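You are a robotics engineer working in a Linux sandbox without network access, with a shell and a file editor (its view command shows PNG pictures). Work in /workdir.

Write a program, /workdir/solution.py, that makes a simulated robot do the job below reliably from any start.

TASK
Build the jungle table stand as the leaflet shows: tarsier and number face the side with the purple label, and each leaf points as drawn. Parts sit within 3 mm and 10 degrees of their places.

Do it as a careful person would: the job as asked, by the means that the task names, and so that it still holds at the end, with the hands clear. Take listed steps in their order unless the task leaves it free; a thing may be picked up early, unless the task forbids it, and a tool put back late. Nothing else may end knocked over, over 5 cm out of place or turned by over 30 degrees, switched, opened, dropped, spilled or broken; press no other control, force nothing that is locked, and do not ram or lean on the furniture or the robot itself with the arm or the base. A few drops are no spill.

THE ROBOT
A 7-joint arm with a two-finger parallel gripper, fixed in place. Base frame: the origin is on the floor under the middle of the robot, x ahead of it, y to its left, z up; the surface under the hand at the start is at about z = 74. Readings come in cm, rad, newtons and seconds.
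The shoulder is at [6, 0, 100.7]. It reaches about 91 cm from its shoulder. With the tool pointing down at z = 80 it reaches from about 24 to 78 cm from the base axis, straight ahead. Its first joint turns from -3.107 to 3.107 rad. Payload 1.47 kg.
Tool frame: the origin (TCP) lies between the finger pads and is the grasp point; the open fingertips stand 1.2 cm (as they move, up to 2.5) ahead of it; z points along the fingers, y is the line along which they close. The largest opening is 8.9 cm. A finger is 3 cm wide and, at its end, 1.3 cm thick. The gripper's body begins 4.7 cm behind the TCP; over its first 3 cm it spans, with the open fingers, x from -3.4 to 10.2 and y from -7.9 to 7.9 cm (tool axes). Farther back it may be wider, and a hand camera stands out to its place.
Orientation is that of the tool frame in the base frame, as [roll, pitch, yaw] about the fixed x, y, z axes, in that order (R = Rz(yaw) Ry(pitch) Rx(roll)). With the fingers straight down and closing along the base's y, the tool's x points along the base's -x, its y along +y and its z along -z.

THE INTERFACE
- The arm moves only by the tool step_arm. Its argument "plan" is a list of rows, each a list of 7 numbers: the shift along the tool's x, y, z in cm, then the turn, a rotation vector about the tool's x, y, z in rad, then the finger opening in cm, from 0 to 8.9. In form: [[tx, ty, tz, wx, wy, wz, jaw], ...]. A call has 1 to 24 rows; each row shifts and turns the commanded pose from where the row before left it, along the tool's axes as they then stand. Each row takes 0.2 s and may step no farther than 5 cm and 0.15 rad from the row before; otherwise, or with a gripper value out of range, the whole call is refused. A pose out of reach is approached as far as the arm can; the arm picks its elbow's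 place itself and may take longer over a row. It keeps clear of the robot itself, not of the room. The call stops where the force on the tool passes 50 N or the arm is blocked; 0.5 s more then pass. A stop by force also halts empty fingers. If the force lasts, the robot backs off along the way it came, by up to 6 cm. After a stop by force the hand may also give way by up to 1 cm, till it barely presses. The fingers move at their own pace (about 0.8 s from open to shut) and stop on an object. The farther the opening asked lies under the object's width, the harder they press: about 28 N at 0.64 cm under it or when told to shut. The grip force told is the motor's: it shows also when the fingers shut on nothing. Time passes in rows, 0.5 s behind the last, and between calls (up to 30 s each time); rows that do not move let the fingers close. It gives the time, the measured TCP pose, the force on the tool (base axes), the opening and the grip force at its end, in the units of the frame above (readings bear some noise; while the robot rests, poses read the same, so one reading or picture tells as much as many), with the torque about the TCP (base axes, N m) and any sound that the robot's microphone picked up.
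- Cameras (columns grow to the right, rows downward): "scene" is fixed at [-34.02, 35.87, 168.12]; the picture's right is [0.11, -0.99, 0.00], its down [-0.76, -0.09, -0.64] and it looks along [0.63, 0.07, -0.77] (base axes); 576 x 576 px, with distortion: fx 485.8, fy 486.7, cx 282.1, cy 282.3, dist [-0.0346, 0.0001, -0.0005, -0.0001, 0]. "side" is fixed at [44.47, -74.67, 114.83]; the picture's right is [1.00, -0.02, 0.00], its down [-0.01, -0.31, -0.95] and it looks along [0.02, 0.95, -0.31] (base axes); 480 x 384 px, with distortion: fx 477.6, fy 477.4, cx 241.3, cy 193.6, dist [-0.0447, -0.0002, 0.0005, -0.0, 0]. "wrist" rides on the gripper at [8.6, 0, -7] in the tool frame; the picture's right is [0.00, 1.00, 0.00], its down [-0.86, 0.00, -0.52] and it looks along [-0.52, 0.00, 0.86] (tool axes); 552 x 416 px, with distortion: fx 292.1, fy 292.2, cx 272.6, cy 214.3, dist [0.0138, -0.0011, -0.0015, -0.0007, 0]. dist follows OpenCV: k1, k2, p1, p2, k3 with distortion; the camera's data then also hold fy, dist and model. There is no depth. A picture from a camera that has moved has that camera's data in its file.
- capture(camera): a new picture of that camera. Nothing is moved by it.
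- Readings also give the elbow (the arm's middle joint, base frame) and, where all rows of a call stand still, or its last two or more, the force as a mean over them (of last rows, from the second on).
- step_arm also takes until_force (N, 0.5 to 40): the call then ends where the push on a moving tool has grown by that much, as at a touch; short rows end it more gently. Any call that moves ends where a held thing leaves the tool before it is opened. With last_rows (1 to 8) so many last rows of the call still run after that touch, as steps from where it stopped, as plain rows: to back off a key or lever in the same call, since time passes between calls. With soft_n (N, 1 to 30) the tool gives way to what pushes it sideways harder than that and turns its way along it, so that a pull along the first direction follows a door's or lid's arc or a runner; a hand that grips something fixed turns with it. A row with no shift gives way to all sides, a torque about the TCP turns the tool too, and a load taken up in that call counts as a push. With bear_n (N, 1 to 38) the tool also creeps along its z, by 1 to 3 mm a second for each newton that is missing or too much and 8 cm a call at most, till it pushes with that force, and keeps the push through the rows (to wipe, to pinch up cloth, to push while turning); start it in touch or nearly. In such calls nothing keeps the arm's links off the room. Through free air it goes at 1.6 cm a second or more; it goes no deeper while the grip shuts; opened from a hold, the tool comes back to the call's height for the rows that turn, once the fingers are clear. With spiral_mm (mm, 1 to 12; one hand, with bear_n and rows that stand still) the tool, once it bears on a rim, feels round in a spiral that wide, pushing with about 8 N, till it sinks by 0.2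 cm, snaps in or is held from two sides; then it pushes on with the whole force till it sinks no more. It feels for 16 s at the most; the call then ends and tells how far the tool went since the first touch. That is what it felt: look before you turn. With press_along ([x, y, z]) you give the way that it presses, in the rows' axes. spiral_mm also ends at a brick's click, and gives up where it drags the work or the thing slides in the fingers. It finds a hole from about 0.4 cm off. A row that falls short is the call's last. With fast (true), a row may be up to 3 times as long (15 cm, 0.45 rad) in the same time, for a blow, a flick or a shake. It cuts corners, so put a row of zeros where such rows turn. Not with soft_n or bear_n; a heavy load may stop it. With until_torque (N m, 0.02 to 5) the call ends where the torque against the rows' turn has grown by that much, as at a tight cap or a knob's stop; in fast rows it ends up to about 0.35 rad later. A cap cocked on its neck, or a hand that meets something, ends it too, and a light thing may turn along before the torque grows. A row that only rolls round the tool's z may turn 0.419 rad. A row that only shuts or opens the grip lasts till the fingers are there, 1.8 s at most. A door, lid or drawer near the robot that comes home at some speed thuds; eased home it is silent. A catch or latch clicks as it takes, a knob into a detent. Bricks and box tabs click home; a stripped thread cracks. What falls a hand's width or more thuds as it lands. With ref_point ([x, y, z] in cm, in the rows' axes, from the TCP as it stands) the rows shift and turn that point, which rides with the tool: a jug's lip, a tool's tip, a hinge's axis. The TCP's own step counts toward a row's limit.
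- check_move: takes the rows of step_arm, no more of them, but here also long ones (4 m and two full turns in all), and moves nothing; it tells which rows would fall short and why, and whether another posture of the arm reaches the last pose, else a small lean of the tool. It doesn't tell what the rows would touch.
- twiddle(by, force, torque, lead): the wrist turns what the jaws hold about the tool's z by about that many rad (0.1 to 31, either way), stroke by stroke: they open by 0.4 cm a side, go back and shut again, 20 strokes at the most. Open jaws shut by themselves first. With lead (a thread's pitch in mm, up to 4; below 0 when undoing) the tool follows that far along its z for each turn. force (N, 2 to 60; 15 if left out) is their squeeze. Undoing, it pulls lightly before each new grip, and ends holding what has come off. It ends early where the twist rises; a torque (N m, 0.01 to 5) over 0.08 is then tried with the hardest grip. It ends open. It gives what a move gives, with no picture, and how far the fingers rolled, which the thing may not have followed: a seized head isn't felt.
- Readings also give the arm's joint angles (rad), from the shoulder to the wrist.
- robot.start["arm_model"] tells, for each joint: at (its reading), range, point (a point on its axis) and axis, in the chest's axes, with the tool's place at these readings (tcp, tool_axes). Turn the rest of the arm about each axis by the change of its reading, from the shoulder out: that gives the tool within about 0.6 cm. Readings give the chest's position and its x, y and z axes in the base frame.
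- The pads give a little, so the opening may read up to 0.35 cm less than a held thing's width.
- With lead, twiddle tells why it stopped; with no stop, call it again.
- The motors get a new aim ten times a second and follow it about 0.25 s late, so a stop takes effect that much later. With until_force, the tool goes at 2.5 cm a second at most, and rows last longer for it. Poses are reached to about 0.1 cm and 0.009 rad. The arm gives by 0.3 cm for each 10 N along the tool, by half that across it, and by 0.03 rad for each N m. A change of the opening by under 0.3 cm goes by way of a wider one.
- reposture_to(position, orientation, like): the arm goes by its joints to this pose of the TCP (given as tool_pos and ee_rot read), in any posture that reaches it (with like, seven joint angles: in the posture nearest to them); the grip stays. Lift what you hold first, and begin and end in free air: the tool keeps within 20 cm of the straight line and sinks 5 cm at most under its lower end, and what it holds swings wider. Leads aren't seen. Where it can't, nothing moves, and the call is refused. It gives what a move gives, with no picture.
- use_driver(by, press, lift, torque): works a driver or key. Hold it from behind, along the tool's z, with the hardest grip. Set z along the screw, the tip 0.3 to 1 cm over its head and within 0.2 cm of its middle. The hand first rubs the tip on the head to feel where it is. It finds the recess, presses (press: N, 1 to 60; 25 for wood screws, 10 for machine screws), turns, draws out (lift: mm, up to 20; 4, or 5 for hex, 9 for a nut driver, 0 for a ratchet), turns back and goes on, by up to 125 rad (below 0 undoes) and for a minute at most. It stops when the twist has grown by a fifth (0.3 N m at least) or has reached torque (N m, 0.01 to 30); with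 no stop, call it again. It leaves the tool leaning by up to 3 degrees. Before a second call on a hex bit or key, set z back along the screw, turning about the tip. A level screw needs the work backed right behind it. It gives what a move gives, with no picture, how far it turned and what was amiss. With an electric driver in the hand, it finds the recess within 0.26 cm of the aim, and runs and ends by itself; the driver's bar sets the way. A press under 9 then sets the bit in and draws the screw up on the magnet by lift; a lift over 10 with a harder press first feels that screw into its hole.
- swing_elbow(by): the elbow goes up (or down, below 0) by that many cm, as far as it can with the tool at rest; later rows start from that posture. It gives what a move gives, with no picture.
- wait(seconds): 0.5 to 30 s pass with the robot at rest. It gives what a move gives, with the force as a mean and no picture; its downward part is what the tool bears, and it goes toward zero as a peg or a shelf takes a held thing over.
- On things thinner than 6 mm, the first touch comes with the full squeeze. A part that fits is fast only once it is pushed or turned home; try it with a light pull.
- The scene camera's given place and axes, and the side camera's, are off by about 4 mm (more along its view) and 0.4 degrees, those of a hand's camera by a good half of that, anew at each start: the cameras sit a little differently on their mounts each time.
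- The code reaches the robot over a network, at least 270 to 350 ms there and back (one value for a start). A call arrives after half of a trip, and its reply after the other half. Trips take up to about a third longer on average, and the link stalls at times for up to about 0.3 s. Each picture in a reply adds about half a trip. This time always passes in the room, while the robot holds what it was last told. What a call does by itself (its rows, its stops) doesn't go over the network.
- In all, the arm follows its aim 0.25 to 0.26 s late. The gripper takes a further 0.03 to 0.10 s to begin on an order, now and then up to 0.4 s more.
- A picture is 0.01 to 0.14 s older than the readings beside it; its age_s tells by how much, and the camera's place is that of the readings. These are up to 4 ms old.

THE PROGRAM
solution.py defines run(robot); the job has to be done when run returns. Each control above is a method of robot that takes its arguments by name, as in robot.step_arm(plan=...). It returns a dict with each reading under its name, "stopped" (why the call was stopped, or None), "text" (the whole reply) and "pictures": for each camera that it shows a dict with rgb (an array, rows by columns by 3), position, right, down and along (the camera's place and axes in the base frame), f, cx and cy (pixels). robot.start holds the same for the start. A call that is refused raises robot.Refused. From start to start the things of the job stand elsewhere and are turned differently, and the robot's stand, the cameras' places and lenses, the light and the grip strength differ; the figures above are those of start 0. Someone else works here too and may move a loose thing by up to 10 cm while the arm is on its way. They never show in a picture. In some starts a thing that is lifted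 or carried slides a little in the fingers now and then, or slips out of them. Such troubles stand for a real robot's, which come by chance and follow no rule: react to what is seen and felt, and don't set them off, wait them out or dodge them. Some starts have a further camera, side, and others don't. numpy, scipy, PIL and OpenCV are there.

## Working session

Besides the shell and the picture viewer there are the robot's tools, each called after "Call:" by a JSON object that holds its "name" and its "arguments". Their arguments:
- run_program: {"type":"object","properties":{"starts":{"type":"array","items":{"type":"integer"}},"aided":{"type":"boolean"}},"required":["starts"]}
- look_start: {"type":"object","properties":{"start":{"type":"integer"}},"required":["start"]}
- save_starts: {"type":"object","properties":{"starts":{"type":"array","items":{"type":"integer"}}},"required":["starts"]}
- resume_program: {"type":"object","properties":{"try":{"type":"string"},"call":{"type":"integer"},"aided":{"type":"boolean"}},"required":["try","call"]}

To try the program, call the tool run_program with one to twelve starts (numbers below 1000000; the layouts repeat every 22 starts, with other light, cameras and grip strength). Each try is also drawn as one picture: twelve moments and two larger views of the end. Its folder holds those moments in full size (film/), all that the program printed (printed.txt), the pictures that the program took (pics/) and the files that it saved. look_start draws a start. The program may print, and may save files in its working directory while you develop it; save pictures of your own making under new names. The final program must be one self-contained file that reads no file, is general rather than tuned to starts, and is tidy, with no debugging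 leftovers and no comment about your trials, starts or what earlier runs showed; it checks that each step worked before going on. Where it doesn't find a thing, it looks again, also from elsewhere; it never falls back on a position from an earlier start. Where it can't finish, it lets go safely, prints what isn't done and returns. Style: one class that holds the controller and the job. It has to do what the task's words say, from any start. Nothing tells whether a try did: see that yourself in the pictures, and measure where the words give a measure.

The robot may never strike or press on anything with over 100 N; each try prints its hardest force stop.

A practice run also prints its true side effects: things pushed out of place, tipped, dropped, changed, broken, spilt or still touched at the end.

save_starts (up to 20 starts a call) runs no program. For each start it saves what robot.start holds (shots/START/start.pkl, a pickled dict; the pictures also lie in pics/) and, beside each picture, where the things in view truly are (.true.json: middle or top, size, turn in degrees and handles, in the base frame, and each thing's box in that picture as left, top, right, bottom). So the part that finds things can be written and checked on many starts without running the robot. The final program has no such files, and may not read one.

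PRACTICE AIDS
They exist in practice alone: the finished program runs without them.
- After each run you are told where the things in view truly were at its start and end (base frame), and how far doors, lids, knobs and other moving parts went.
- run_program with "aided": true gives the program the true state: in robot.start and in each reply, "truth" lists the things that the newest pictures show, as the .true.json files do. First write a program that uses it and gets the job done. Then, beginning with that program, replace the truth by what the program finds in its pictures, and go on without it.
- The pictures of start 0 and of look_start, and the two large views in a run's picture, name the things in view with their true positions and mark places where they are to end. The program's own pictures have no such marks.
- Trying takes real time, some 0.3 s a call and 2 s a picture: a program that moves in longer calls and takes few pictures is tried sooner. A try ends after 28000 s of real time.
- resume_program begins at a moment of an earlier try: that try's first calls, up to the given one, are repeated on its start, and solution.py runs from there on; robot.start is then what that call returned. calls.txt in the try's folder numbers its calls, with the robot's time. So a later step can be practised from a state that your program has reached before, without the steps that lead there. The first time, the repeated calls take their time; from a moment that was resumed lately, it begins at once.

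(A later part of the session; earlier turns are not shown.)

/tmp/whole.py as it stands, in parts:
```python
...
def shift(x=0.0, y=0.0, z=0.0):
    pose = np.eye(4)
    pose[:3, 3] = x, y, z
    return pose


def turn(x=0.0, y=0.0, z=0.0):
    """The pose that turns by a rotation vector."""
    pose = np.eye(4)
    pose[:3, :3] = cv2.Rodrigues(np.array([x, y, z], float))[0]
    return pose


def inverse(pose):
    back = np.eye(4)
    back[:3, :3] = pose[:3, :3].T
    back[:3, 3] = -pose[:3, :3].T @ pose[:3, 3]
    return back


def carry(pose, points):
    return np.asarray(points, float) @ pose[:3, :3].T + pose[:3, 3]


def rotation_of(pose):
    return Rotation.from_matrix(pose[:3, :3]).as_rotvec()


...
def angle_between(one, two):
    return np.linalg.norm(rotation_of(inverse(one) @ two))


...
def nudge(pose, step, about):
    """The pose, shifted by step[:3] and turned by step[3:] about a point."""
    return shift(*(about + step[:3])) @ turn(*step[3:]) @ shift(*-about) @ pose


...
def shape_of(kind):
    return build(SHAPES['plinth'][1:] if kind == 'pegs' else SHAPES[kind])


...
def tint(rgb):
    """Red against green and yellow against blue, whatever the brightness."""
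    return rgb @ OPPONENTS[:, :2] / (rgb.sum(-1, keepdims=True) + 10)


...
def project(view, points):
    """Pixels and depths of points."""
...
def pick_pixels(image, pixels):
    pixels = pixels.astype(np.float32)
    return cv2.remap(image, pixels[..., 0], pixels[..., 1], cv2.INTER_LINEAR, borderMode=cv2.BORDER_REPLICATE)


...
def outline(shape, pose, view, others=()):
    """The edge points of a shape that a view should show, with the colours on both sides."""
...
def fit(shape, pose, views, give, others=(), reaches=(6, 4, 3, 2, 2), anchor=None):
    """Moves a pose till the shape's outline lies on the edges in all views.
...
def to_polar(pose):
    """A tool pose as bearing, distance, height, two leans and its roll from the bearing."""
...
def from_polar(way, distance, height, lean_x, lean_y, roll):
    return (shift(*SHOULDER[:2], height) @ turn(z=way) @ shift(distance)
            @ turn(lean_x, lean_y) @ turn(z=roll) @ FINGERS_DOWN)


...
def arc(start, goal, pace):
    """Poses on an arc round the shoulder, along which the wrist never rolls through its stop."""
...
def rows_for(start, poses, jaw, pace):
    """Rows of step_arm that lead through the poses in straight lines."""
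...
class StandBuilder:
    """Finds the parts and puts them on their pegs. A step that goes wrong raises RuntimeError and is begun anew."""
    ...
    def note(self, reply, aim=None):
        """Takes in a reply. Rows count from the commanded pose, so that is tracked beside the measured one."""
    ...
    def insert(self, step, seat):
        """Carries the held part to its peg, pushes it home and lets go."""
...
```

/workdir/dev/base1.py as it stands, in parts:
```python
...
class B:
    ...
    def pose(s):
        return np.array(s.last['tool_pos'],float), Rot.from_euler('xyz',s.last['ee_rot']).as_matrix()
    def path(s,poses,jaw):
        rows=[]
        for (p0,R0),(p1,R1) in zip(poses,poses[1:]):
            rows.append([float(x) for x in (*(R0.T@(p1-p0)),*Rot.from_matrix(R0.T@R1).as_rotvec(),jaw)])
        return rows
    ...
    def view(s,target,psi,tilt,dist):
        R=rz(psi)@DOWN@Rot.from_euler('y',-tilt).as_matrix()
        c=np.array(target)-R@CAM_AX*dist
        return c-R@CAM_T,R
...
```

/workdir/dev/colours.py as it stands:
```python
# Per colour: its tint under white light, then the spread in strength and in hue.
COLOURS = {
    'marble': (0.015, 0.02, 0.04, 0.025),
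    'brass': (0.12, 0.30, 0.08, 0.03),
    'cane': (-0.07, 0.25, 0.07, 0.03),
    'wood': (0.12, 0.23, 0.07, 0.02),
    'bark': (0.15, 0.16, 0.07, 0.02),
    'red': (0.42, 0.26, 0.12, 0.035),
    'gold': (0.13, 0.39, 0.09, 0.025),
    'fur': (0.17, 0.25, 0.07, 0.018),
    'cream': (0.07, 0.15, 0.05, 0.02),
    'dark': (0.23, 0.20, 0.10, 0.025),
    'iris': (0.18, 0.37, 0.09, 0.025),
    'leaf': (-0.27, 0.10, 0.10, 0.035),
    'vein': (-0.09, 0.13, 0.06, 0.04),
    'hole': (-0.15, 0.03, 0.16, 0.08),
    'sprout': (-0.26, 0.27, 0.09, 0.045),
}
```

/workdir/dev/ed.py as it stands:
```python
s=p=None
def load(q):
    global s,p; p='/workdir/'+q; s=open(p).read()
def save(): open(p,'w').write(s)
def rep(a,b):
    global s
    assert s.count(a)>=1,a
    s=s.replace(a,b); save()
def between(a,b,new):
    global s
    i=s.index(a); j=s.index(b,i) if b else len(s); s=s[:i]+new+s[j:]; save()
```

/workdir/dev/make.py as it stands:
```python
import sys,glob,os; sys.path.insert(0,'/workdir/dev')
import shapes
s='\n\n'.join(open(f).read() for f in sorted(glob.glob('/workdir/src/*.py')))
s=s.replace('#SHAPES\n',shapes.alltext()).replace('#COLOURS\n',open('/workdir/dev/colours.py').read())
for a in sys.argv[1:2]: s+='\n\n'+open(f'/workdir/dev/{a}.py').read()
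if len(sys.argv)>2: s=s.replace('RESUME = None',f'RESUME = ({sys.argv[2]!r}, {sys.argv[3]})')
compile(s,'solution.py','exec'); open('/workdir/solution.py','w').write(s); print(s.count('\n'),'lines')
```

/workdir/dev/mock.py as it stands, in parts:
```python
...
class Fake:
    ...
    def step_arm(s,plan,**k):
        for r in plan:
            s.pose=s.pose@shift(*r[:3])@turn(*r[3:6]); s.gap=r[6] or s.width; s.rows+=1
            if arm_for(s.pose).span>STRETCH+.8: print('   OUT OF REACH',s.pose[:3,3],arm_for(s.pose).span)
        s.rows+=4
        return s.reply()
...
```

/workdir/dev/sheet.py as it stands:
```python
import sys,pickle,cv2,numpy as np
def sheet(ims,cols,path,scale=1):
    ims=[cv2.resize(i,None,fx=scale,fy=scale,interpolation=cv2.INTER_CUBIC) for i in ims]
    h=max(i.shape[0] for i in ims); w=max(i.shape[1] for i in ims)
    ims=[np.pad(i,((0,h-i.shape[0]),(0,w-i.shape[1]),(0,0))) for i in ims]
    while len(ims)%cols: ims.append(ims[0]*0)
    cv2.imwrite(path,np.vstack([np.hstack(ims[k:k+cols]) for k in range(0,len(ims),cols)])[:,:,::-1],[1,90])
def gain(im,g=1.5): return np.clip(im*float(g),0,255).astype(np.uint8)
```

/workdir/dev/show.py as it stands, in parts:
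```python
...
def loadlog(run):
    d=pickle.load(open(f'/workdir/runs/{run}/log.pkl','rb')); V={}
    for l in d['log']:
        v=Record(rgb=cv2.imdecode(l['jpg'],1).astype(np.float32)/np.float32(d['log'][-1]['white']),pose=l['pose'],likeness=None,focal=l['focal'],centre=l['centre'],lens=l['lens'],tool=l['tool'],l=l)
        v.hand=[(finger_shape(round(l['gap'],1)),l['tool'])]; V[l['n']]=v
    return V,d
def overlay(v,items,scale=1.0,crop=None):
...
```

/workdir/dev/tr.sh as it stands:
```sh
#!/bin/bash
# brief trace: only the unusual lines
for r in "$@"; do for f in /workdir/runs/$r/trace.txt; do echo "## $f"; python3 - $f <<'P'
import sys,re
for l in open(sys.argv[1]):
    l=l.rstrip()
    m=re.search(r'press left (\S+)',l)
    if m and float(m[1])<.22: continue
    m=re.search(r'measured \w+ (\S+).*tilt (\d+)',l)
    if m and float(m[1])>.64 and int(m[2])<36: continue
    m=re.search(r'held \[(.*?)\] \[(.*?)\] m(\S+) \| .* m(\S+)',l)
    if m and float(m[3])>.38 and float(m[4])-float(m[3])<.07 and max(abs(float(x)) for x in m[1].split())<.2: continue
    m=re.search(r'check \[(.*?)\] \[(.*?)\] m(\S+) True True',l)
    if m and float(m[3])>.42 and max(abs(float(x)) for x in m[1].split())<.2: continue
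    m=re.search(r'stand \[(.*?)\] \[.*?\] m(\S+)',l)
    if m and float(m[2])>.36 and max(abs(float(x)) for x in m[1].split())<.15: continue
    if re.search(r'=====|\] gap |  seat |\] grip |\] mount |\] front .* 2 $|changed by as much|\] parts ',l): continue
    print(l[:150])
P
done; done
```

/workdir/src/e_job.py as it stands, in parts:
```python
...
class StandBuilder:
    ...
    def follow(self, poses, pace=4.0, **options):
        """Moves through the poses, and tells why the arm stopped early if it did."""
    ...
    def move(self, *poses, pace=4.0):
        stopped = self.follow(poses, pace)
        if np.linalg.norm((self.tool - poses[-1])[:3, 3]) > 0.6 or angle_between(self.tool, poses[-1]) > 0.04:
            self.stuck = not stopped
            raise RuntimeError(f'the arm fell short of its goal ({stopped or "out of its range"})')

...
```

```bash
cd /workdir; python3 dev/make.py >/dev/null; sed -n '/^SHAPES/,/^def build/p' solution.py; sed -n '/^COLOURS/,/^NAMES/p' solution.py; python3 dev/make.py dbg; cat dev/show.py; cat dev/lib.py
```

```text
SHAPES = {
    'plinth': [
        ('marble', np.vstack([lathe((2.04, 0), (2.04, 2.2)) + [x * (11 - 2.04), y * (5.5 - 2.04), 0] for x in (-1, 1) for y in (-1, 1)])),
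        ('brass', peg(0.95, 2.2, 3.6, 0.14, 0, 1.2)),
        *mirrored(('brass', peg(0.95, 2.2, 3.6, 0.14, 8.01, 2.0)),
                  ('brass', lathe((0.37, 2.2), (0.37, 3.4 - 0.12), (0.37 - 0.12, 3.4), sides=16) + [4.31, -3.3, 0]))],
    'cane': [
        ('cane', lathe((1.34, 0), (1.34, 0.22), (1.17, 0.81))),
        ('cane', lathe((1.17, 0.81), (1.16, 4.71))),
        ('cane', lathe((1.16, 4.71), (1.36, 4.88), (1.36, 5.19), (1.29, 5.22))),
        ('wood', peg(0.99, 5.22, 7.8, 0.14))],
    'stump': [
        ('bark', lathe((2.3, 0), (2.2, 0.58))),
        ('bark', lathe((2.2, 0.58), (2.06, 2.38))),
        ('wood', peg(0.98, 2.38, 3.8, 0.11))],
    'flower': [
        ('red', lathe((0.89, 0), (0.89, 1.04))),
        ('red', lathe((0.89, 1.04), (1.23, 2.49))),
        *around(6, ('red', np.vstack([lathe((0.3, 1.04), sides=10) + [0.89 - 0.3, 0, 0], lathe((0.44, 2.43), (0.44, 2.5), sides=10) + [1.08, 0, 0]]))),
        ('gold', lathe((0.52, 2.49), (0.52, 2.5), sides=16))],
    'body': [
        ('fur', lathe((1.65, 0), (2.03, 0.76), (2.03, 1.98), (1.71, 3.3), (1.46, 4.18), oval=1.01)),
        ('wood', peg(0.99, 4.18, 5.6, 0.16)),
        ('cream', rod((0, -1.5, 1.89), (0, -2.04, 1.89), 1.36, 0.99) * [0.87, 1, 1]),
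        *mirrored(('fur', rod((1.58, -0.37, 3.31), (1.85, -1.43, 2.49), 0.3)),
                  ('fur', rod((1.85, -1.43, 2.49), (0.73, -2.24, 2.7), 0.3)),
                  ('red', lathe((0.52, 0), (0.52, 0.3), (0.3, 0.6), oval=1.28, sides=12) + [1.35, -1.47, 0])),
        ('fur', rod((0, 1.7, 0.69), (0, 2.99, 0.89), 0.25)),
        ('fur', rod((0, 2.99, 0.89), (0, 3.39, 2.15), 0.25)),
        ('fur', rod((0, 3.39, 2.15), (0, 2.91, 3.4), 0.25))],
    'head': [
        ('fur', lathe((1.68, 0), (2.4, 0.61), (2.76, 1.4), (2.84, 2.12), (2.74, 3.05), (2.37, 4.0), oval=0.8)),
        *mirrored(('wood', peg(0.57, 4.0, 4.9, 0.08, 1.45, 0.0)),
                  ('dark', rod((1.15, -1.69, 2.38), (1.3, -2.16, 2.38), 1.13)),
                  ('iris', rod((1.3, -2.16, 2.38), (1.3 + 0.06, -2.16 - 0.2, 2.38), 1.05, 0.65)))],
    'ear': [
        ('fur', slab([(0.65, 0), (1.03, 1.0), (0.88, 1.9), (0, 2.95)], -0.62, 0.62)),
        ('red', slab([(0.4, 0.39), (0.7, 1.11), (0.55, 1.84), (0, 2.5)], -0.62 - 0.04, 0))],
    'leaf': [
        ('leaf', lathe((1.35, 0), (1.35, 1.18))),
        ('leaf', blade((1.0, 0.48), (7.86, 2.66), 3.69, 0.23, 0.9, 0.98)),
        ('vein', rod((1.56, 0, 0.84), (7.36, 0, 2.71), 0.07)),
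        ('hole', box(-0.52, 0.52, -0.52, 0.52, 1.18 - 0.02, 1.18 + 0.005))],
    'crown': [
        ('leaf', lathe((1.33, 0), (1.33, 2.85))),
        *around(4, ('sprout', blade((0.47, 3.07), (2.35, 6.12), 1.9, 0.26, 0.81, 0.9)))],
    'sign': [
        ('gold', lathe((1.34, 0), (1.34, 3.06))),
        ('gold', carry(shift(z=5.29) @ turn(x=np.pi / 2), lathe((2.38, -0.4), (2.38, 0.4), sides=40)))],
}


def build(solids):
COLOURS = {
    'marble': (0.015, 0.02, 0.04, 0.025),
    'brass': (0.12, 0.30, 0.08, 0.03),
    'cane': (-0.07, 0.25, 0.07, 0.03),
    'wood': (0.12, 0.23, 0.07, 0.02),
    'bark': (0.15, 0.16, 0.07, 0.02),
    'red': (0.42, 0.26, 0.12, 0.035),
    'gold': (0.13, 0.39, 0.09, 0.025),
    'fur': (0.17, 0.25, 0.07, 0.018),
    'cream': (0.07, 0.15, 0.05, 0.02),
    'dark': (0.23, 0.20, 0.10, 0.025),
    'iris': (0.18, 0.37, 0.09, 0.025),
    'leaf': (-0.27, 0.10, 0.10, 0.035),
    'vein': (-0.09, 0.13, 0.06, 0.04),
    'hole': (-0.15, 0.03, 0.16, 0.08),
    'sprout': (-0.26, 0.27, 0.09, 0.045),
}
NAMES = list(COLOURS)
1864 lines
from lib import *
def loadlog(run):
    d=pickle.load(open(f'/workdir/runs/{run}/log.pkl','rb')); V={}
    for l in d['log']:
        v=Record(rgb=cv2.imdecode(l['jpg'],1).astype(np.float32)/np.float32(d['log'][-1]['white']),pose=l['pose'],likeness=None,focal=l['focal'],centre=l['centre'],lens=l['lens'],tool=l['tool'],l=l)
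        v.hand=[(finger_shape(round(l['gap'],1)),l['tool'])]; V[l['n']]=v
    return V,d
def overlay(v,items,scale=1.0,crop=None):
    im=gain(v.rgb,min(3,215/np.percentile(v.rgb.max(2),90)))
    x0,y0,x1,y1=crop or (0,0,552,416)
    im=cv2.resize(im[y0:y1,x0:x1],None,fx=scale,fy=scale,interpolation=cv2.INTER_CUBIC)
    for i,(sh,pose) in enumerate(items):
        if not in_sight(sh,pose,v): continue
        l=outline(sh,pose,v,items[:i]+items[i+1:])
        for u in (project(v,carry(pose,l.local))[0]-[x0,y0]+.5)*scale-.5: cv2.circle(im,(int(round(u[0]*8)),int(round(u[1]*8))),5,(0,255,255),-1,cv2.LINE_AA,3)
    cv2.putText(im,str(v.l['n']),(4,18),0,.6,(255,255,0),2)
    return im
def items_of(v):
    it=[(shape_of(k),p) for k,p in v.l['things']]
    if v.l['held']: it.append((shape_of(v.l['held'][0]),v.tool@v.l['held'][1]))
    return it
if __name__=='__main__':
    V,d=loadlog(sys.argv[1]); ns=eval(sys.argv[2]); mode=sys.argv[3] if len(sys.argv)>3 else 'c'
    kw=dict(scale=1.8,crop=(156,110,396,380)) if 'c' in mode else {}
    sheet([overlay(V[n],[] if 'n' in mode else items_of(V[n]),**kw) for n in ns],min(len(ns),3),'/workdir/v/a.jpg')
import sys,os,pickle,json,glob,time; sys.path.insert(0,'/workdir/dev')
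import shapes
def source(parts=('a_geo','b_vis')):
    s='\n\n'.join(open(f'/workdir/src/{p}.py').read() for p in parts)
    return s.replace('#SHAPES\n',shapes.alltext()).replace('#COLOURS\n',open('/workdir/dev/colours.py').read())
_parts=[os.path.basename(f)[:-3] for f in sorted(glob.glob('/workdir/src/*.py'))]
_src=source(_parts); open('/tmp/whole.py','w').write(_src)
exec(compile(_src,'/tmp/whole.py','exec'))
from sheet import sheet,gain
KIND={'marble plinth':'plinth','bamboo cane':'cane','bamboo leaf':'leaf','leaf crown':'crown','number sign':'sign','tree stump':'stump','tarsier body':'body','tarsier head':'head','tarsier ear':'ear','flower':'flower'}
OFF={'leaf':(3.3,0),'body':(0,0.55),'head':(0,-0.2)}
def truth_pose(t):
    k=KIND[t['name']]; o=OFF.get(k,(0,0))
    return k,shift(*t['centre'])@turn(z=np.radians(t['yaw']))@turn(y=np.radians(t['tilt']) if k=='leaf' else 0)@shift(-o[0],-o[1],-t['size'][2]/2)
def draw(view,items,half=None,scale=3,centre=None):
    im=gain(view.rgb,min(3,200/np.percentile(view.rgb.max(2),95)))
    if centre is None: centre=project(view,carry(items[0][1],items[0][0].middle))[0]
    if half is None: half=int(items[0][0].radius*300/project(view,items[0][1][:3,3])[1])+8; scale=150/half
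    M=np.array([[-scale,0,(centre[0]+half)*scale],[0,-scale,(centre[1]+half)*scale]])
    n=int(round(2*half*scale)); im=cv2.warpAffine(im,M,(n,n),flags=cv2.INTER_CUBIC)
    im=gain(im,min(3,220/max(1,np.percentile(im.max(2),92))))
    for i,(sh,pose) in enumerate(items):
        l=outline(sh,pose,view,items[:i]+items[i+1:])
        for u in project(view,carry(pose,l.local))[0]@M[:,:2].T+M[:,2]: cv2.circle(im,(int(round(u[0]*8)),int(round(u[1]*8))),7,(0,255,255),-1,cv2.LINE_AA,3)
    return im
def grey_white(rgb):
    p=rgb.reshape(-1,3).astype(np.float32); t=tint(p)
    m=(p.sum(1)>200)&(p.max(1)<245)&(abs(t[:,0]-0.02)<0.05)&(t[:,1]>0)&(t[:,1]<0.14)
    w=np.median(p[m]/p[m].mean(1,keepdims=True),0) if m.sum()>500 else np.array([1.08,1,0.88])
    return w
```

```bash
cd /workdir; ls runs/024_start2 | head; head -5 runs/024_start2/trace.txt | cut -c1-200; sed -n 25,75p runs/024_start2/calls.txt | cut -c1-160
```

```text
calls.txt
film
film.png
log.pkl
pics
printed.txt
solution.py
trace.txt
[66s p15] !! survey the arm fell short of its goal (out of its range)
[85s p16] !! survey the arm fell short of its goal (out of its range)
[205s p40] mount [0.14 0.1  0.5 ] [ 0.2 -0.1 -0. ] plinth [48.19  2.09 74.  ] -101.1
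[205s p40] parts leaf0.88@64,53 head0.84@76,-10 leaf0.83@50,39 cane0.80@61,2 cane0.79@60,10 sign0.78@41,-36 stump0.78@41,-49 body0.76@67,-10 cane0.71@50,28 ear0.70@66,-49 ear0.70@34,-4 cane0.69@40,28 
[205s p40] ===== stump call 110
25 48.3 s capture
26 49.6 s swing_elbow
27 52.3 s step_arm
28 52.6 s capture
29 54.0 s swing_elbow
30 56.7 s step_arm
31 57.0 s capture
32 58.9 s swing_elbow
33 61.6 s step_arm
34 61.9 s capture
35 63.2 s swing_elbow
36 65.9 s step_arm
37 67.5 s step_arm
38 69.2 s step_arm
39 72.0 s reposture_to
40 73.1 s reposture_to
41 78.8 s step_arm
42 79.8 s step_arm
43 80.2 s capture
44 81.7 s swing_elbow
45 84.7 s step_arm
46 86.4 s step_arm
47 88.0 s step_arm
48 89.4 s reposture_to
49 90.4 s reposture_to
50 94.3 s step_arm
51 94.6 s capture
52 97.9 s step_arm
53 98.2 s capture
54 101.5 s step_arm
55 101.8 s capture
56 105.1 s step_arm
57 105.4 s capture
58 108.7 s step_arm
59 109.0 s capture
60 111.9 s step_arm
61 112.3 s capture
62 113.6 s swing_elbow
63 116.7 s step_arm
64 117.0 s capture
65 120.3 s step_arm
66 120.6 s capture
67 123.9 s step_arm
68 124.2 s capture
69 127.5 s step_arm
70 127.8 s capture
71 131.1 s step_arm
72 131.4 s capture
73 134.1 s step_arm
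74 134.5 s capture
75 137.3 s step_arm
```

```bash
cd /workdir; dev/tr.sh 024_start2 | cut -c1-150 | head -90
```

```text
## /workdir/runs/024_start2/trace.txt
[66s p15] !! survey the arm fell short of its goal (out of its range)
[85s p16] !! survey the arm fell short of its goal (out of its range)
[245s p42] measured stump 0.60 [ 40.53 -49.23  74.01] yaw -11 tilt 1 loose 17
[312s p49] press left 1.09 [0.03 0.  ] [-0.6  0.   0.2]
[457s p68] front 0.53 2
[483s p70] held [-0.02  0.    0.  ] [ 0.   0.3 -0. ] m0.26 | [-0.11 -0.    0.06] [-0.   1.3  0.4] m0.36 gap 1.28
[491s p71] check [-0.02  0.03  0.33] [-0.4 -0.2 -0.4] m0.72 True False
[517s p75] front 0.66 2
[517s p75] measured ear 0.49 [ 65.83 -49.2   73.98] yaw -79 tilt 0 loose 11
[655s p90] aside leaf 0
[676s p91] set down [64.14 -3.2  74.7 ] tilt 31
[681s p92] held [-0.06  0.06 -0.05] [-0.  -0.5 -0.5] m0.16 | [ 0.17 -0.13 -0.16] [-5.5 -2.1  1.1] m0.22 gap 2.93
[753s p99] aside leaf 0
[773s p100] set down [58.84 -5.15 74.  ] tilt 0
[778s p100] STOP stopped in row 20: the held thing left the tool; the commanded pose is [ 0.7  0.5 -0.5] [63.96, -6.16, 86.58]
[778s p100] SOUND ['heard: thud']
[778s p100] !! right leaf the leaf has left the fingers
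[780s p100] STOP stopped in row 1: the held thing left the tool; the commanded pose is  [ 0.2 -0.6  1.1] [63.92, -6.16, 86.59]
[788s p102] new leaf 0.46 [58.83 -1.81 75.39] tilt 170
[804s p104] measured leaf 0.81 [58.83 -1.85 75.37] yaw -98 tilt 170 loose 7
[804s p104] aside leaf 0
[824s p105] set down [61.92 -5.74 75.2 ] tilt 63
[886s p111] !! right leaf the leaf has left the fingers
[887s p111] STOP stopped in row 1: the held thing left the tool; the commanded pose is  [ 0.2 -0.4  0.7] [61.87, -6.61, 80.93]
[896s p113] new leaf 0.80 [62.8  -5.87 74.29] tilt 12
[932s p117] held [-0.07  0.03  0.  ] [ 0.   0.4 -0.2] m0.12 | [-0.02  0.28 -0.15] [ 8.1 -0.6  1.7] m0.14 gap 2.7
[932s p117] !! right leaf the leaf sits badly in the fingers
[934s p117] set down [ 51.54 -42.85  74.  ] tilt 0
[938s p118] held [-0.07  0.02  0.01] [0.1 0.2 0. ] m0.14 | [-0.37  0.15 -0.28] [3.9 2.2 2.9] m0.28 gap 2.7
[1082s p135] aside leaf 0
[1099s p136] set down [65.2 -5.3 74. ] tilt 0
[1106s p137] held [ 0.1  -0.03  0.  ] [ 0.   0.1 -1.8] m0.36 | [ 0.11 -0.02 -0.01] [-0.2  0.5 -4.3] m0.62 gap 2.68
[1151s p141] stand [ 0.02 -0.22  0.05] [-0.2  0.  -0.4] m0.57 m0.69
[1243s p151] press left 0.37 [-0.   -0.04] [ 0.4 -0.6  1.1]
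[1251s p152] press left 0.33 [0.06 0.01] [0.5 0.  0.9]
[1259s p153] press left 0.34 [0.07 0.12] [ 0.6 -0.2  0.7]
[1266s p154] press left 2.92 [ 0.03 -0.14] [0.6 0.3 1.4]
[1274s p155] press left 0.32 [ 0.01 -0.01] [-0.7 -0.4  1. ]
[1274s p155] !! sign the sign does not go onto its peg
[1275s p155] set down [63. -5. 74.] tilt 0
[1281s p156] held [ 0.05  0.02 -0.01] [ 0.1 -0.3 -0.4] m0.54 | [-0.15  0.02 -0.45] [-0.3  0.4 -1.2] m0.68 gap 0.8
[1394s p169] inspected True m0.47
[1399s p169] END 17 cpu 152 wall 1503 {'reposture_to': 6, 'step_arm': 1048, 'capture': 254, 'swing_elbow': 46}
```

```bash
cd /workdir; sed -n 1,25p runs/024_start2/calls.txt | tr '\n' ';'; echo; ls runs/024_start2/pics | sed -n 28,40p; python3 - <<'P'
import pickle,sys
sys.path.insert(0,'dev')
from lib import *
d=pickle.load(open('runs/024_start2/log.pkl','rb'))
np.set_printoptions(precision=2,suppress=True)
for l in d['log'][:18]:
    p=to_polar(l['tool']); print(l['n'],np.degrees(p[0]).round(),p[1:3],np.degrees(p[3:]).round())
P
```

```text
1 3.6 s reposture_to;2 8.9 s step_arm;3 9.3 s capture;4 12.6 s step_arm;5 12.9 s capture;6 16.2 s step_arm;7 16.5 s capture;8 19.8 s step_arm;9 20.1 s capture;10 23.4 s step_arm;11 23.8 s capture;12 26.6 s step_arm;13 27.0 s capture;14 30.2 s step_arm;15 30.6 s capture;16 33.8 s step_arm;17 34.2 s capture;18 37.5 s step_arm;19 37.8 s capture;20 41.1 s step_arm;21 41.4 s capture;22 44.7 s step_arm;23 45.0 s capture;24 48.0 s step_arm;25 48.3 s capture;
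029_wrist.png
031_wrist.json
031_wrist.png
035_wrist.json
035_wrist.png
038_wrist.json
038_wrist.png
042_wrist.json
042_wrist.png
054_wrist.json
054_wrist.png
064_wrist.json
064_wrist.png
1 -59.0 [ 37.81 100.84] [  1. -28.   1.]
2 -22.0 [ 38.   100.99] [ -0. -28.  -0.]
3 14.0 [ 37.96 100.77] [  0. -28.   0.]
4 50.0 [ 38.3  101.06] [ -0. -28.  -0.]
5 85.0 [ 38.41 100.9 ] [  0. -28.   0.]
6 86.0 [ 54.88 100.8 ] [  0. -47.   0.]
7 58.0 [ 54.99 100.95] [  0. -47.   1.]
8 30.0 [ 54.98 100.83] [  0. -47.   0.]
9 2.0 [ 55.07 100.91] [ -0. -47.  -0.]
10 -26.0 [ 54.84 101.28] [ -0. -47.   0.]
11 -53.0 [ 55.06 101.22] [ -0. -47.  -0.]
12 -55.0 [ 49.96 100.86] [ -0. -70.  -0.]
13 -33.0 [ 50.   100.92] [ -0. -70.  -0.]
14 -11.0 [ 49.78 100.89] [  0. -70.   0.]
15 11.0 [ 49.84 100.87] [ -1. -70.  -1.]
16 -58.0 [ 37.6  100.89] [ -0. -28.   0.]
17 -58.0 [ 37.93 101.05] [ -0. -28.  -0.]
18 -22.0 [ 37.94 100.73] [  0. -27.  -0.]
```

```bash
cd /workdir; cat > dev/x_short.py <<'P'
np.set_printoptions(precision=2, suppress=True, linewidth=160)
def run(robot):
    s = StandBuilder(robot)
    print('q', np.array(s.joints), robot.start['elbow'], robot.start['text'][:300])
    r = robot.swing_elbow(by=20); s.note(r); print('q', np.array(s.joints), r['elbow'], r['text'][:200])
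    goal = from_polar(np.radians(-22), 38, 101, 0, -np.radians(28), 0)
    rows = rows_for(s.aim, [s.aim, *arc(s.aim, goal, 4.0), goal, goal], 8.9, 4.8)
    r = robot.step_arm(plan=[x.numbers for x in rows]); s.note(r)
    print('q', np.array(s.joints), r['elbow'], (s.tool - goal)[:3, 3], angle_between(s.tool, goal), r['text'][:500])
    r = robot.step_arm(plan=[[0,0,0,0,0,0,8.9]]*3); s.note(r)
    print('q', np.array(s.joints), r['elbow'], (s.tool - goal)[:3, 3], angle_between(s.tool, goal))
    for j in robot.start['arm_model']['joints'] if 'arm_model' in robot.start else []: print(j['range'])
P
python3 dev/make.py x_short
```

```text
1772 lines
```

Call:
{"name": "resume_program", "arguments": {"try": "024_start2", "call": 43}}

```text
start 2: the program crashed; ended at 84 s after 3 calls; force stops 0; side effects: none; picture: runs/025_start2/film.png
truly, at the start (base frame, cm): marble plinth middle [48.2, 2.1, 75.8], turned -101.0 degrees; bamboo cane middle [52.7, 22.9, 78.4], turned -2.0 degrees; bamboo cane middle [50.2, 27.9, 78.4], turned -154.0 degrees; bamboo cane middle [60.0, 9.8, 77.9], turned -133.0 degrees; bamboo cane middle [61.1, 1.6, 77.9], turned -132.0 degrees; bamboo cane middle [39.6, 27.9, 78.4], turned 33.0 degrees; bamboo leaf middle [65.2, 48.9, 74.6], turned -77.0 degrees; bamboo leaf middle [46.9, 39.0, 75.7], turned -176.0 degrees; bamboo leaf middle [34.2, 37.1, 75.4], turned -44.0 degrees; leaf crown middle [61.3, 25.1, 77.6], turned -123.0 degrees; number sign middle [41.1, -36.2, 78.3], turned -157.0 degrees; tree stump middle [40.5, -49.3, 75.9], turned 168.0 degrees; tarsier body middle [67.2, -10.7, 76.8], turned -142.0 degrees; tarsier head middle [76.3, -9.7, 76.4], turned 160.0 degrees; tarsier ear middle [34.0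, -4.4, 75.5], turned 83.0 degrees; tarsier ear middle [65.9, -49.2, 75.5], turned -79.0 degrees
truly, at the end (base frame, cm): marble plinth middle [48.2, 2.1, 75.8], turned -101.0 degrees; bamboo cane middle [52.7, 22.9, 78.4], turned -2.0 degrees; bamboo cane middle [50.2, 27.9, 78.4], turned -154.0 degrees; bamboo cane middle [60.0, 9.8, 77.9], turned -133.0 degrees; bamboo cane middle [61.1, 1.6, 77.9], turned -132.0 degrees; bamboo cane middle [39.6, 27.9, 78.4], turned 33.0 degrees; bamboo leaf middle [65.2, 48.9, 74.6], turned -77.0 degrees; bamboo leaf middle [46.9, 39.0, 75.7], turned -176.0 degrees; bamboo leaf middle [34.2, 37.1, 75.4], turned -44.0 degrees; leaf crown middle [61.3, 25.1, 77.6], turned -123.0 degrees; number sign middle [41.1, -36.2, 78.3], turned -157.0 degrees; tree stump middle [40.5, -49.3, 75.9], turned 168.0 degrees; tarsier body middle [67.2, -10.7, 76.8], turned -142.0 degrees; tarsier head middle [76.3, -9.7, 76.4], turned 160.0 degrees; tarsier ear middle [34.0, -4.4, 75.5], turned 83.0 degrees; tarsier ear middle [65.9, -49.2, 75.5], turned -79.0 degrees
q [-0.41 -0.81 -0.54  2.67 -0.64  0.78  0.47] [-11.65, 4.69, 123.88] taken
q [-0.63 -0.74 -0.36  2.69 -0.42  0.7   0.3 ] [-8.64, 7.95, 125.41] clock: 79.8
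tool_pos: [25.99, -31.97, 100.85]
ee_rot: [-3.141, -0.489, -1.007]
ft_force: [1.0, 0.4, 0.8]
wrist_torque: [0.0, -0.03, 0.01]
finger_gap: 8.87
finger_force: 0.1
joint angles: [-0.627, -0.7
q [-0.18 -0.68 -0.2   2.68 -0.23  0.66  0.17] [-8.58, 1.45, 126.82] [ 0.39 -0.42  0.06] 0.009379427758888456 clock: 82.7
tool_pos: [41.62, -14.66, 101.06]
ee_rot: [-3.142, -0.487, -0.393]
ft_force: [0.2, -0.1, 0.0]
mean force: [0.54, 0.34, -0.27]
wrist_torque: [-0.03, 0.01, 0.0]
finger_gap: 8.87
finger_force: 0.1
joint angles: [-0.178, -0.681, -0.202, 2.676, -0.227, 0.658, 0.173]
elbow: [-8.58, 1.45, 126.82]
joints allow a turn about the tool's z of: [3.491, -3.84]
chest position: [-0.01, -0.0, 100.7]
chest axes: [[1.0, 0.0, 0.0], [0.0, 1.0, 0.0], [0.0, 0.0, 1.0]]
q [-0.18 -0.68 -0.2   2.68 -0.23  0.66  0.17] [-8.58, 1.45, 126.82] [ 0.38 -0.43  0.06] 0.009936591826508367
Traceback (most recent call last):
  File "solution.py", line 1772, in run
    for j in robot.start['arm_model']['joints'] if 'arm_model' in robot.start else []: print(j['range'])
             ~~~~~~~~~~~~~~~~~~~~~~~~^^^^^^^^^^
KeyError: 'joints'
```

```bash
cd /workdir; python3 - <<'P'
import sys; sys.path.insert(0,'dev')
from ed import *
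load('src/e_job.py')
between('    def move(self, *poses, pace=4.0):','    def set_jaw',
'''    def move(self, *poses, pace=4.0):
        """Moves through the poses, and makes up for a small miss at their end."""
        for route in (poses, poses[-1:]):
            stopped = self.follow(route, pace)
            miss = max(np.linalg.norm((self.tool - poses[-1])[:3, 3]), 15 * angle_between(self.tool, poses[-1]))
            if miss < 0.6:
                return
            if stopped or miss > 3:
                break
        self.stuck = not stopped
        raise RuntimeError(f'the arm fell short of its goal by {miss:.1f} cm ({stopped or "out of its range"})')

''')
P
cat > dev/t22.py <<'P'
from show import *
np.set_printoptions(precision=2,suppress=True,linewidth=170)
def d6(a,b):
    d=inverse(a)@b; return f'{d[:3,3]} {np.degrees(rotation_of(d)).round(0)}'
def held_views(runs):
    for run in runs:
        V,d=loadlog(run)
        for n,v in V.items():
            if v.l['held'] and v.l['held'][0]!='plinth': yield run,n,v
def old(shape,pose,view):
    r=fit(shape,pose,[view],[0.12,0.12,0.02,0.01,0.01,0.02],reaches=(4,3,2,2))
    s=fit(shape,pose,[view],[0.3,0.3,0.4,0.06,0.06,0.06],reaches=(12,8,6,4,3,2))
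    return s if s.match>r.match+0.12 else r
def new(kind,pose,view):
    shape=shape_of(kind); tool=view.tool
    first=fit(shape,pose,[view],[0.12,0.12,0.02,0.01,0.01,0.02],reaches=(4,3,2,2))
    pad=carry(tool,[0,0,1.8])
    starts=[pose]+[shift(*tool[:3,k]*s)@pose for k in (0,2) for s in (-.4,.4)]+[nudge(pose,np.r_[0,0,0,tool[:3,1]*a],pad) for a in (-.25,-.12,.12,.25)]
    starts+=[pose@turn(z=a) for a in (-.26,-.13,.13,.26)]
    R=[fit(shape,p,[view],[0.25,0.25,0.25,0.05,0.05,0.05],reaches=(6,4,3,2,2)) for p in starts]
    k=int(np.argmax([r.match for r in R])); return first,R[k],k,R[0]
if __name__=='__main__':
  for run,n,v in held_views(sys.argv[1:]):
    kind,h=v.l['held']; pose=v.tool@h; t=time.process_time()
    f,b,k,z=new(kind,pose,v); o=old(shape_of(kind),pose,v)
    if b.match>f.match+.05 or f.match<.35: print(run[4:],n,kind,f'first {f.match:.2f} old {o.match:.2f} zero {z.match:.2f} best {b.match:.2f} k{k}',d6(f.pose,b.pose),f'seen {f.seen:.0f}>{b.seen:.0f} t{time.process_time()-t:.1f}')
P
cd dev; OMP_NUM_THREADS=1 python3 t22.py 024_start2 024_start3 024_start21 020_start5
```

```text
start2 70 ear first 0.26 old 0.26 zero 0.36 best 0.36 k0 [-0.08 -0.    0.04] [-0.  1.  0.] seen 12>12 t0.3
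start2 77 ear first 0.82 old 0.82 zero 0.88 best 0.90 k3 [-0.15  0.01  0.15] [ 0. -3.  0.] seen 21>22 t0.3
start2 92 leaf first 0.16 old 0.16 zero 0.22 best 0.66 k9 [ 0.21 -0.19 -0.05] [ -7.  -4. -15.] seen 127>138 t0.6
start2 117 leaf first 0.12 old 0.12 zero 0.13 best 0.26 k11 [-0.13 -0.14 -0.08] [-2.  2.  7.] seen 197>196 t0.5
start2 118 leaf first 0.14 old 0.28 zero 0.16 best 0.26 k11 [-0.15 -0.18 -0.07] [-3.  3.  7.] seen 197>200 t0.6
start2 127 cane first 0.63 old 0.63 zero 0.67 best 0.69 k11 [-0.   -0.04 -0.12] [ 1. -0.  8.] seen 45>43 t0.4
start2 137 leaf first 0.36 old 0.62 zero 0.60 best 0.62 k7 [-0.02  0.01  0.02] [ 1.  1. -2.] seen 102>103 t0.4
start2 156 sign first 0.54 old 0.68 zero 0.67 best 0.68 k4 [-0.21 -0.   -0.44] [-0.  1. -1.] seen 54>57 t0.4
start3 60 ear first 0.75 old 0.75 zero 0.80 best 0.82 k7 [0.15 0.02 0.19] [-0.  5. -0.] seen 16>16 t0.2
start3 64 ear first 0.63 old 0.63 zero 0.59 best 0.82 k6 [-0.05  0.02 -0.22] [-0. -5. -1.] seen 20>14 t0.2
start3 68 ear first 0.66 old 0.66 zero 0.46 best 0.72 k10 [-0.02 -0.07  0.02] [-3.  0. -5.] seen 12>14 t0.3
start3 98 ear first 0.66 old 0.66 zero 0.77 best 0.77 k6 [-0.16  0.02  0.21] [ 0. -1. -0.] seen 12>11 t0.2
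start21 58 ear first 0.73 old 0.73 zero 0.80 best 0.82 k7 [-0.08  0.   -0.16] [-0. -2. -0.] seen 12>12 t0.3
start21 74 ear first 0.21 old 0.52 zero 0.22 best 0.62 k12 [-0.01 -0.21  0.23] [-1. -1. 16.] seen 21>19 t0.3
start21 78 ear first 0.60 old 0.78 zero 0.65 best 0.79 k7 [ 0.37 -0.   -0.25] [-0. -7.  0.] seen 18>18 t0.2
start21 82 ear first 0.65 old 0.65 zero 0.66 best 0.77 k7 [ 0.27 -0.   -0.2 ] [-0. -5. -0.] seen 20>20 t0.3
start21 86 ear first 0.67 old 0.82 zero 0.81 best 0.82 k3 [ 0.21 -0.02 -0.2 ] [ 0. -3. -1.] seen 21>22 t0.3
start21 90 ear first 0.58 old 0.81 zero 0.62 best 0.83 k8 [ 0.42 -0.01 -0.3 ] [-0. -7. -0.] seen 20>20 t0.3
start21 94 ear first 0.62 old 0.80 zero 0.79 best 0.82 k7 [ 0.31 -0.   -0.21] [-0. -6.  0.] seen 21>22 t0.3
start21 98 ear first 0.62 old 0.76 zero 0.75 best 0.76 k11 [ 0.2   0.04 -0.16] [ 2. -3.  5.] seen 18>19 t0.3
start21 102 ear first 0.61 old 0.84 zero 0.84 best 0.86 k7 [ 0.25 -0.02 -0.24] [-1. -3.  1.] seen 21>21 t0.3
start21 106 ear first 0.62 old 0.77 zero 0.68 best 0.82 k10 [ 0.22 -0.06 -0.15] [-3. -4. -5.] seen 21>21 t0.3
start5 78 ear first 0.57 old 0.57 zero 0.65 best 0.68 k3 [-0.18  0.    0.25] [0. 0. 0.] seen 14>14 t0.3
```

```bash
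cd /workdir/dev; OMP_NUM_THREADS=1 python3 show.py 024_start2 "[117,118,151,153,70,77]" c; grep -n -A12 "1201s\|===== sign" ../runs/024_start2/trace.txt | cut -c1-170 | head -30
```

```text
193:[1203s p147] ===== sign call 543
194-[1218s p149] measured sign 0.75 [ 41.11 -36.19  74.6 ] yaw 23 tilt 0 loose 2
195-[1218s p149] grip w0.8 cost 0.27 [0.   0.   7.08] pitch 0 q [-1.52  0.35  0.76  2.06 -0.33  0.84 -1.33]
196-[1229s p150] gap 0.8 27.7
197-[1236s p151] held [ 0.19 -0.04 -0.01] [0.  0.2 0.3] m0.58 | [ 0.11 -0.03 -0.22] [-0.2 -0.  -0. ] m0.62 gap 0.8
198-[1236s p151] stand [-0.04 -0.03  0.03] [-0.1 -0.   0.3] m0.50 m0.59
199-[1236s p151]   seat [0.03 0.05 0.  ] [0.  0.  0.2]
200-[1243s p151] press left 0.37 [-0.   -0.04] [ 0.4 -0.6  1.1]
201-[1245s p152] held [ 0.01  0.01 -0.  ] [0.2 0.2 0.2] m0.58 | [-0.07  0.02 -0.21] [ 0.1 -0.2 -0.1] m0.61 gap 0.8
202-[1245s p152] stand [-0.01 -0.02  0.02] [-0.1  0.1  0.1] m0.49 m0.59
203-[1245s p152]   seat [0.04 0.05 0.  ] [0.  0.  0.1]
204-[1251s p152] press left 0.33 [0.06 0.01] [0.5 0.  0.9]
205-[1253s p153] held [-0.  0. -0.] [0.1 0.1 0.2] m0.58 | [-0.08  0.   -0.2 ] [-0.2 -0.3 -0.3] m0.60 gap 0.8
--
221:[1289s p156] ===== sign call 591
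222-[1302s p158] measured sign 0.85 [62.94 -4.9  74.08] yaw -11 tilt 0 loose 2
223-[1302s p158] grip w0.8 cost 0.16 [0.   0.   7.08] pitch 0 q [-0.39  0.48  0.36  1.79 -0.21  0.91  0.14]
224-[1312s p159] gap 0.79 28.0
225-[1320s p160] held [ 0.1  -0.03  0.  ] [-0.1 -0.2  0. ] m0.61 | [ 0.13 -0.03  0.08] [-0.1 -0.1 -0. ] m0.62 gap 0.79
226-[1320s p160] stand [0.03 0.03 0.03] [-0.1  0.  -0.1] m0.47 m0.61
227-[1320s p160]   seat [ 0.09  0.07 -0.  ] [ 0.   0.  -0.1]
228-[1325s p160] press left 0.08 [ 0.04 -0.06] [ 0.  -0.3 -0.4]
229-[1328s p161] check [0.06 0.08 0.06] [-0.1  0.5  0.1] m0.68 True True
230-[1328s p161] ===== crown call 611
231-[1342s p163] measured crown 0.83 [61.31 25.11 74.48] yaw 57 tilt 0 loose 1
232-[1342s p163] grip w3.7 cost 0.06 [0.   0.   6.21] pitch 0 q [-0.08  0.72  0.69  1.48 -0.49  1.13  0.28]
233-[1354s p164] gap 3.65 26.6
```

View /workdir/v/a.jpg

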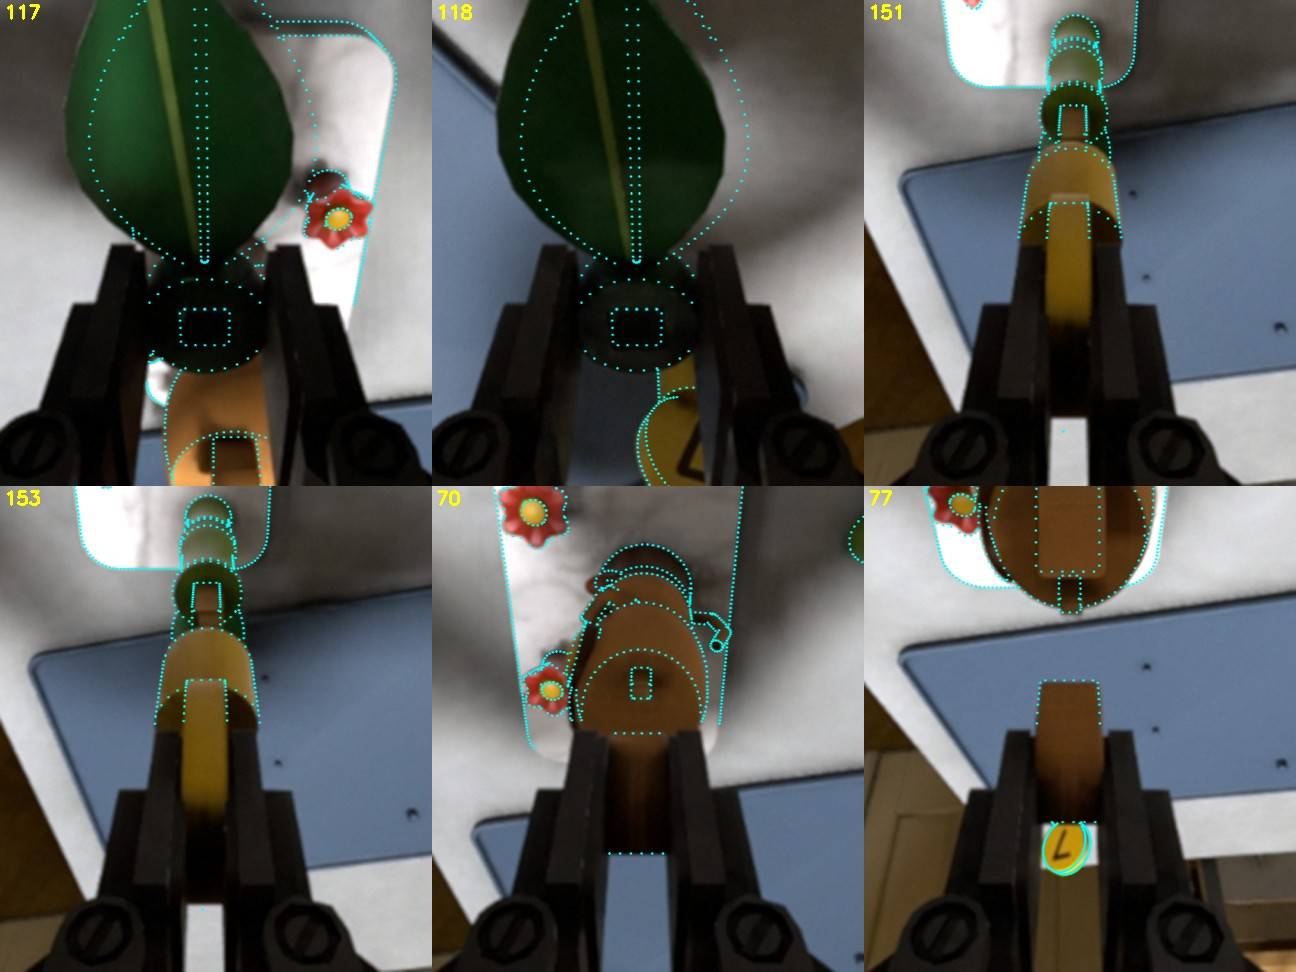

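```bash
cd /workdir/dev; cat > t23.py <<'P'
from t22 import *
V,d=loadlog('024_start2'); rng=np.random.default_rng(0); ims=[]
for n in (117,118,92):
    v=V[n]; kind,h=v.l['held']; pose=v.tool@h; sh=shape_of(kind)
    R=[fit(sh,pose@turn(*rng.normal(0,[.08,.08,.12])),[v],[.25,.25,.25,.1,.1,.1],reaches=(10,8,6,4,3,2)) for _ in range(40)]
    R.sort(key=lambda r:-r.match)
    for r in R[:4]: print(n,f'{r.match:.2f}',d6(pose,r.pose))
    ims.append(overlay(v,[(sh,R[0].pose)],scale=1.6,crop=(146,20,406,340)))
    l=outline(sh,R[0].pose,v); p=project(v,carry(R[0].pose,[[4,1,1.5],[4,-1,1.5],[6,.5,2]]))[0]; print(pick_pixels(v.rgb,p[None]),tint(pick_pixels(v.rgb,p[None])))
sheet(ims,3,'/workdir/v/a.jpg')
P
OMP_NUM_THREADS=1 python3 t23.py
```

```text
117 0.47 [-0.01 -0.01  0.11] [-0.  2.  5.]
117 0.46 [-0.01 -0.    0.11] [-0.  2.  5.]
117 0.46 [-0.01 -0.    0.11] [-0.  2.  5.]
117 0.46 [-0.01 -0.    0.11] [-0.  2.  5.]
[[[17.81 40.67 18.91]
  [ 5.81 22.94  5.18]
  [23.29 54.36 27.17]]] [[[-0.26  0.12]
  [-0.39  0.21]
  [-0.27  0.1 ]]]
118 0.44 [-0.02 -0.    0.11] [-0.  2.  5.]
118 0.44 [-0.02  0.    0.11] [-0.  2.  5.]
118 0.44 [-0.02 -0.    0.11] [-0.  2.  5.]
118 0.44 [-0.02  0.    0.11] [-0.  2.  5.]
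[[[ 8.   17.47  6.68]
  [ 9.02 16.62  6.76]
  [ 4.14 13.29  4.09]]] [[[-0.22  0.14]
  [-0.18  0.14]
  [-0.29  0.15]]]
92 0.66 [ 0.17 -0.15 -0.1 ] [ -7.  -5. -15.]
92 0.66 [ 0.16 -0.15 -0.1 ] [ -7.  -5. -15.]
92 0.65 [ 0.16 -0.15 -0.1 ] [ -7.  -5. -15.]
92 0.65 [ 0.16 -0.15 -0.1 ] [ -7.  -5. -15.]
[[[11.51 26.04  9.44]
  [23.02 50.58 26.49]
  [13.58 36.24 14.88]]] [[[-0.25  0.16]
  [-0.25  0.09]
  [-0.3   0.13]]]
```

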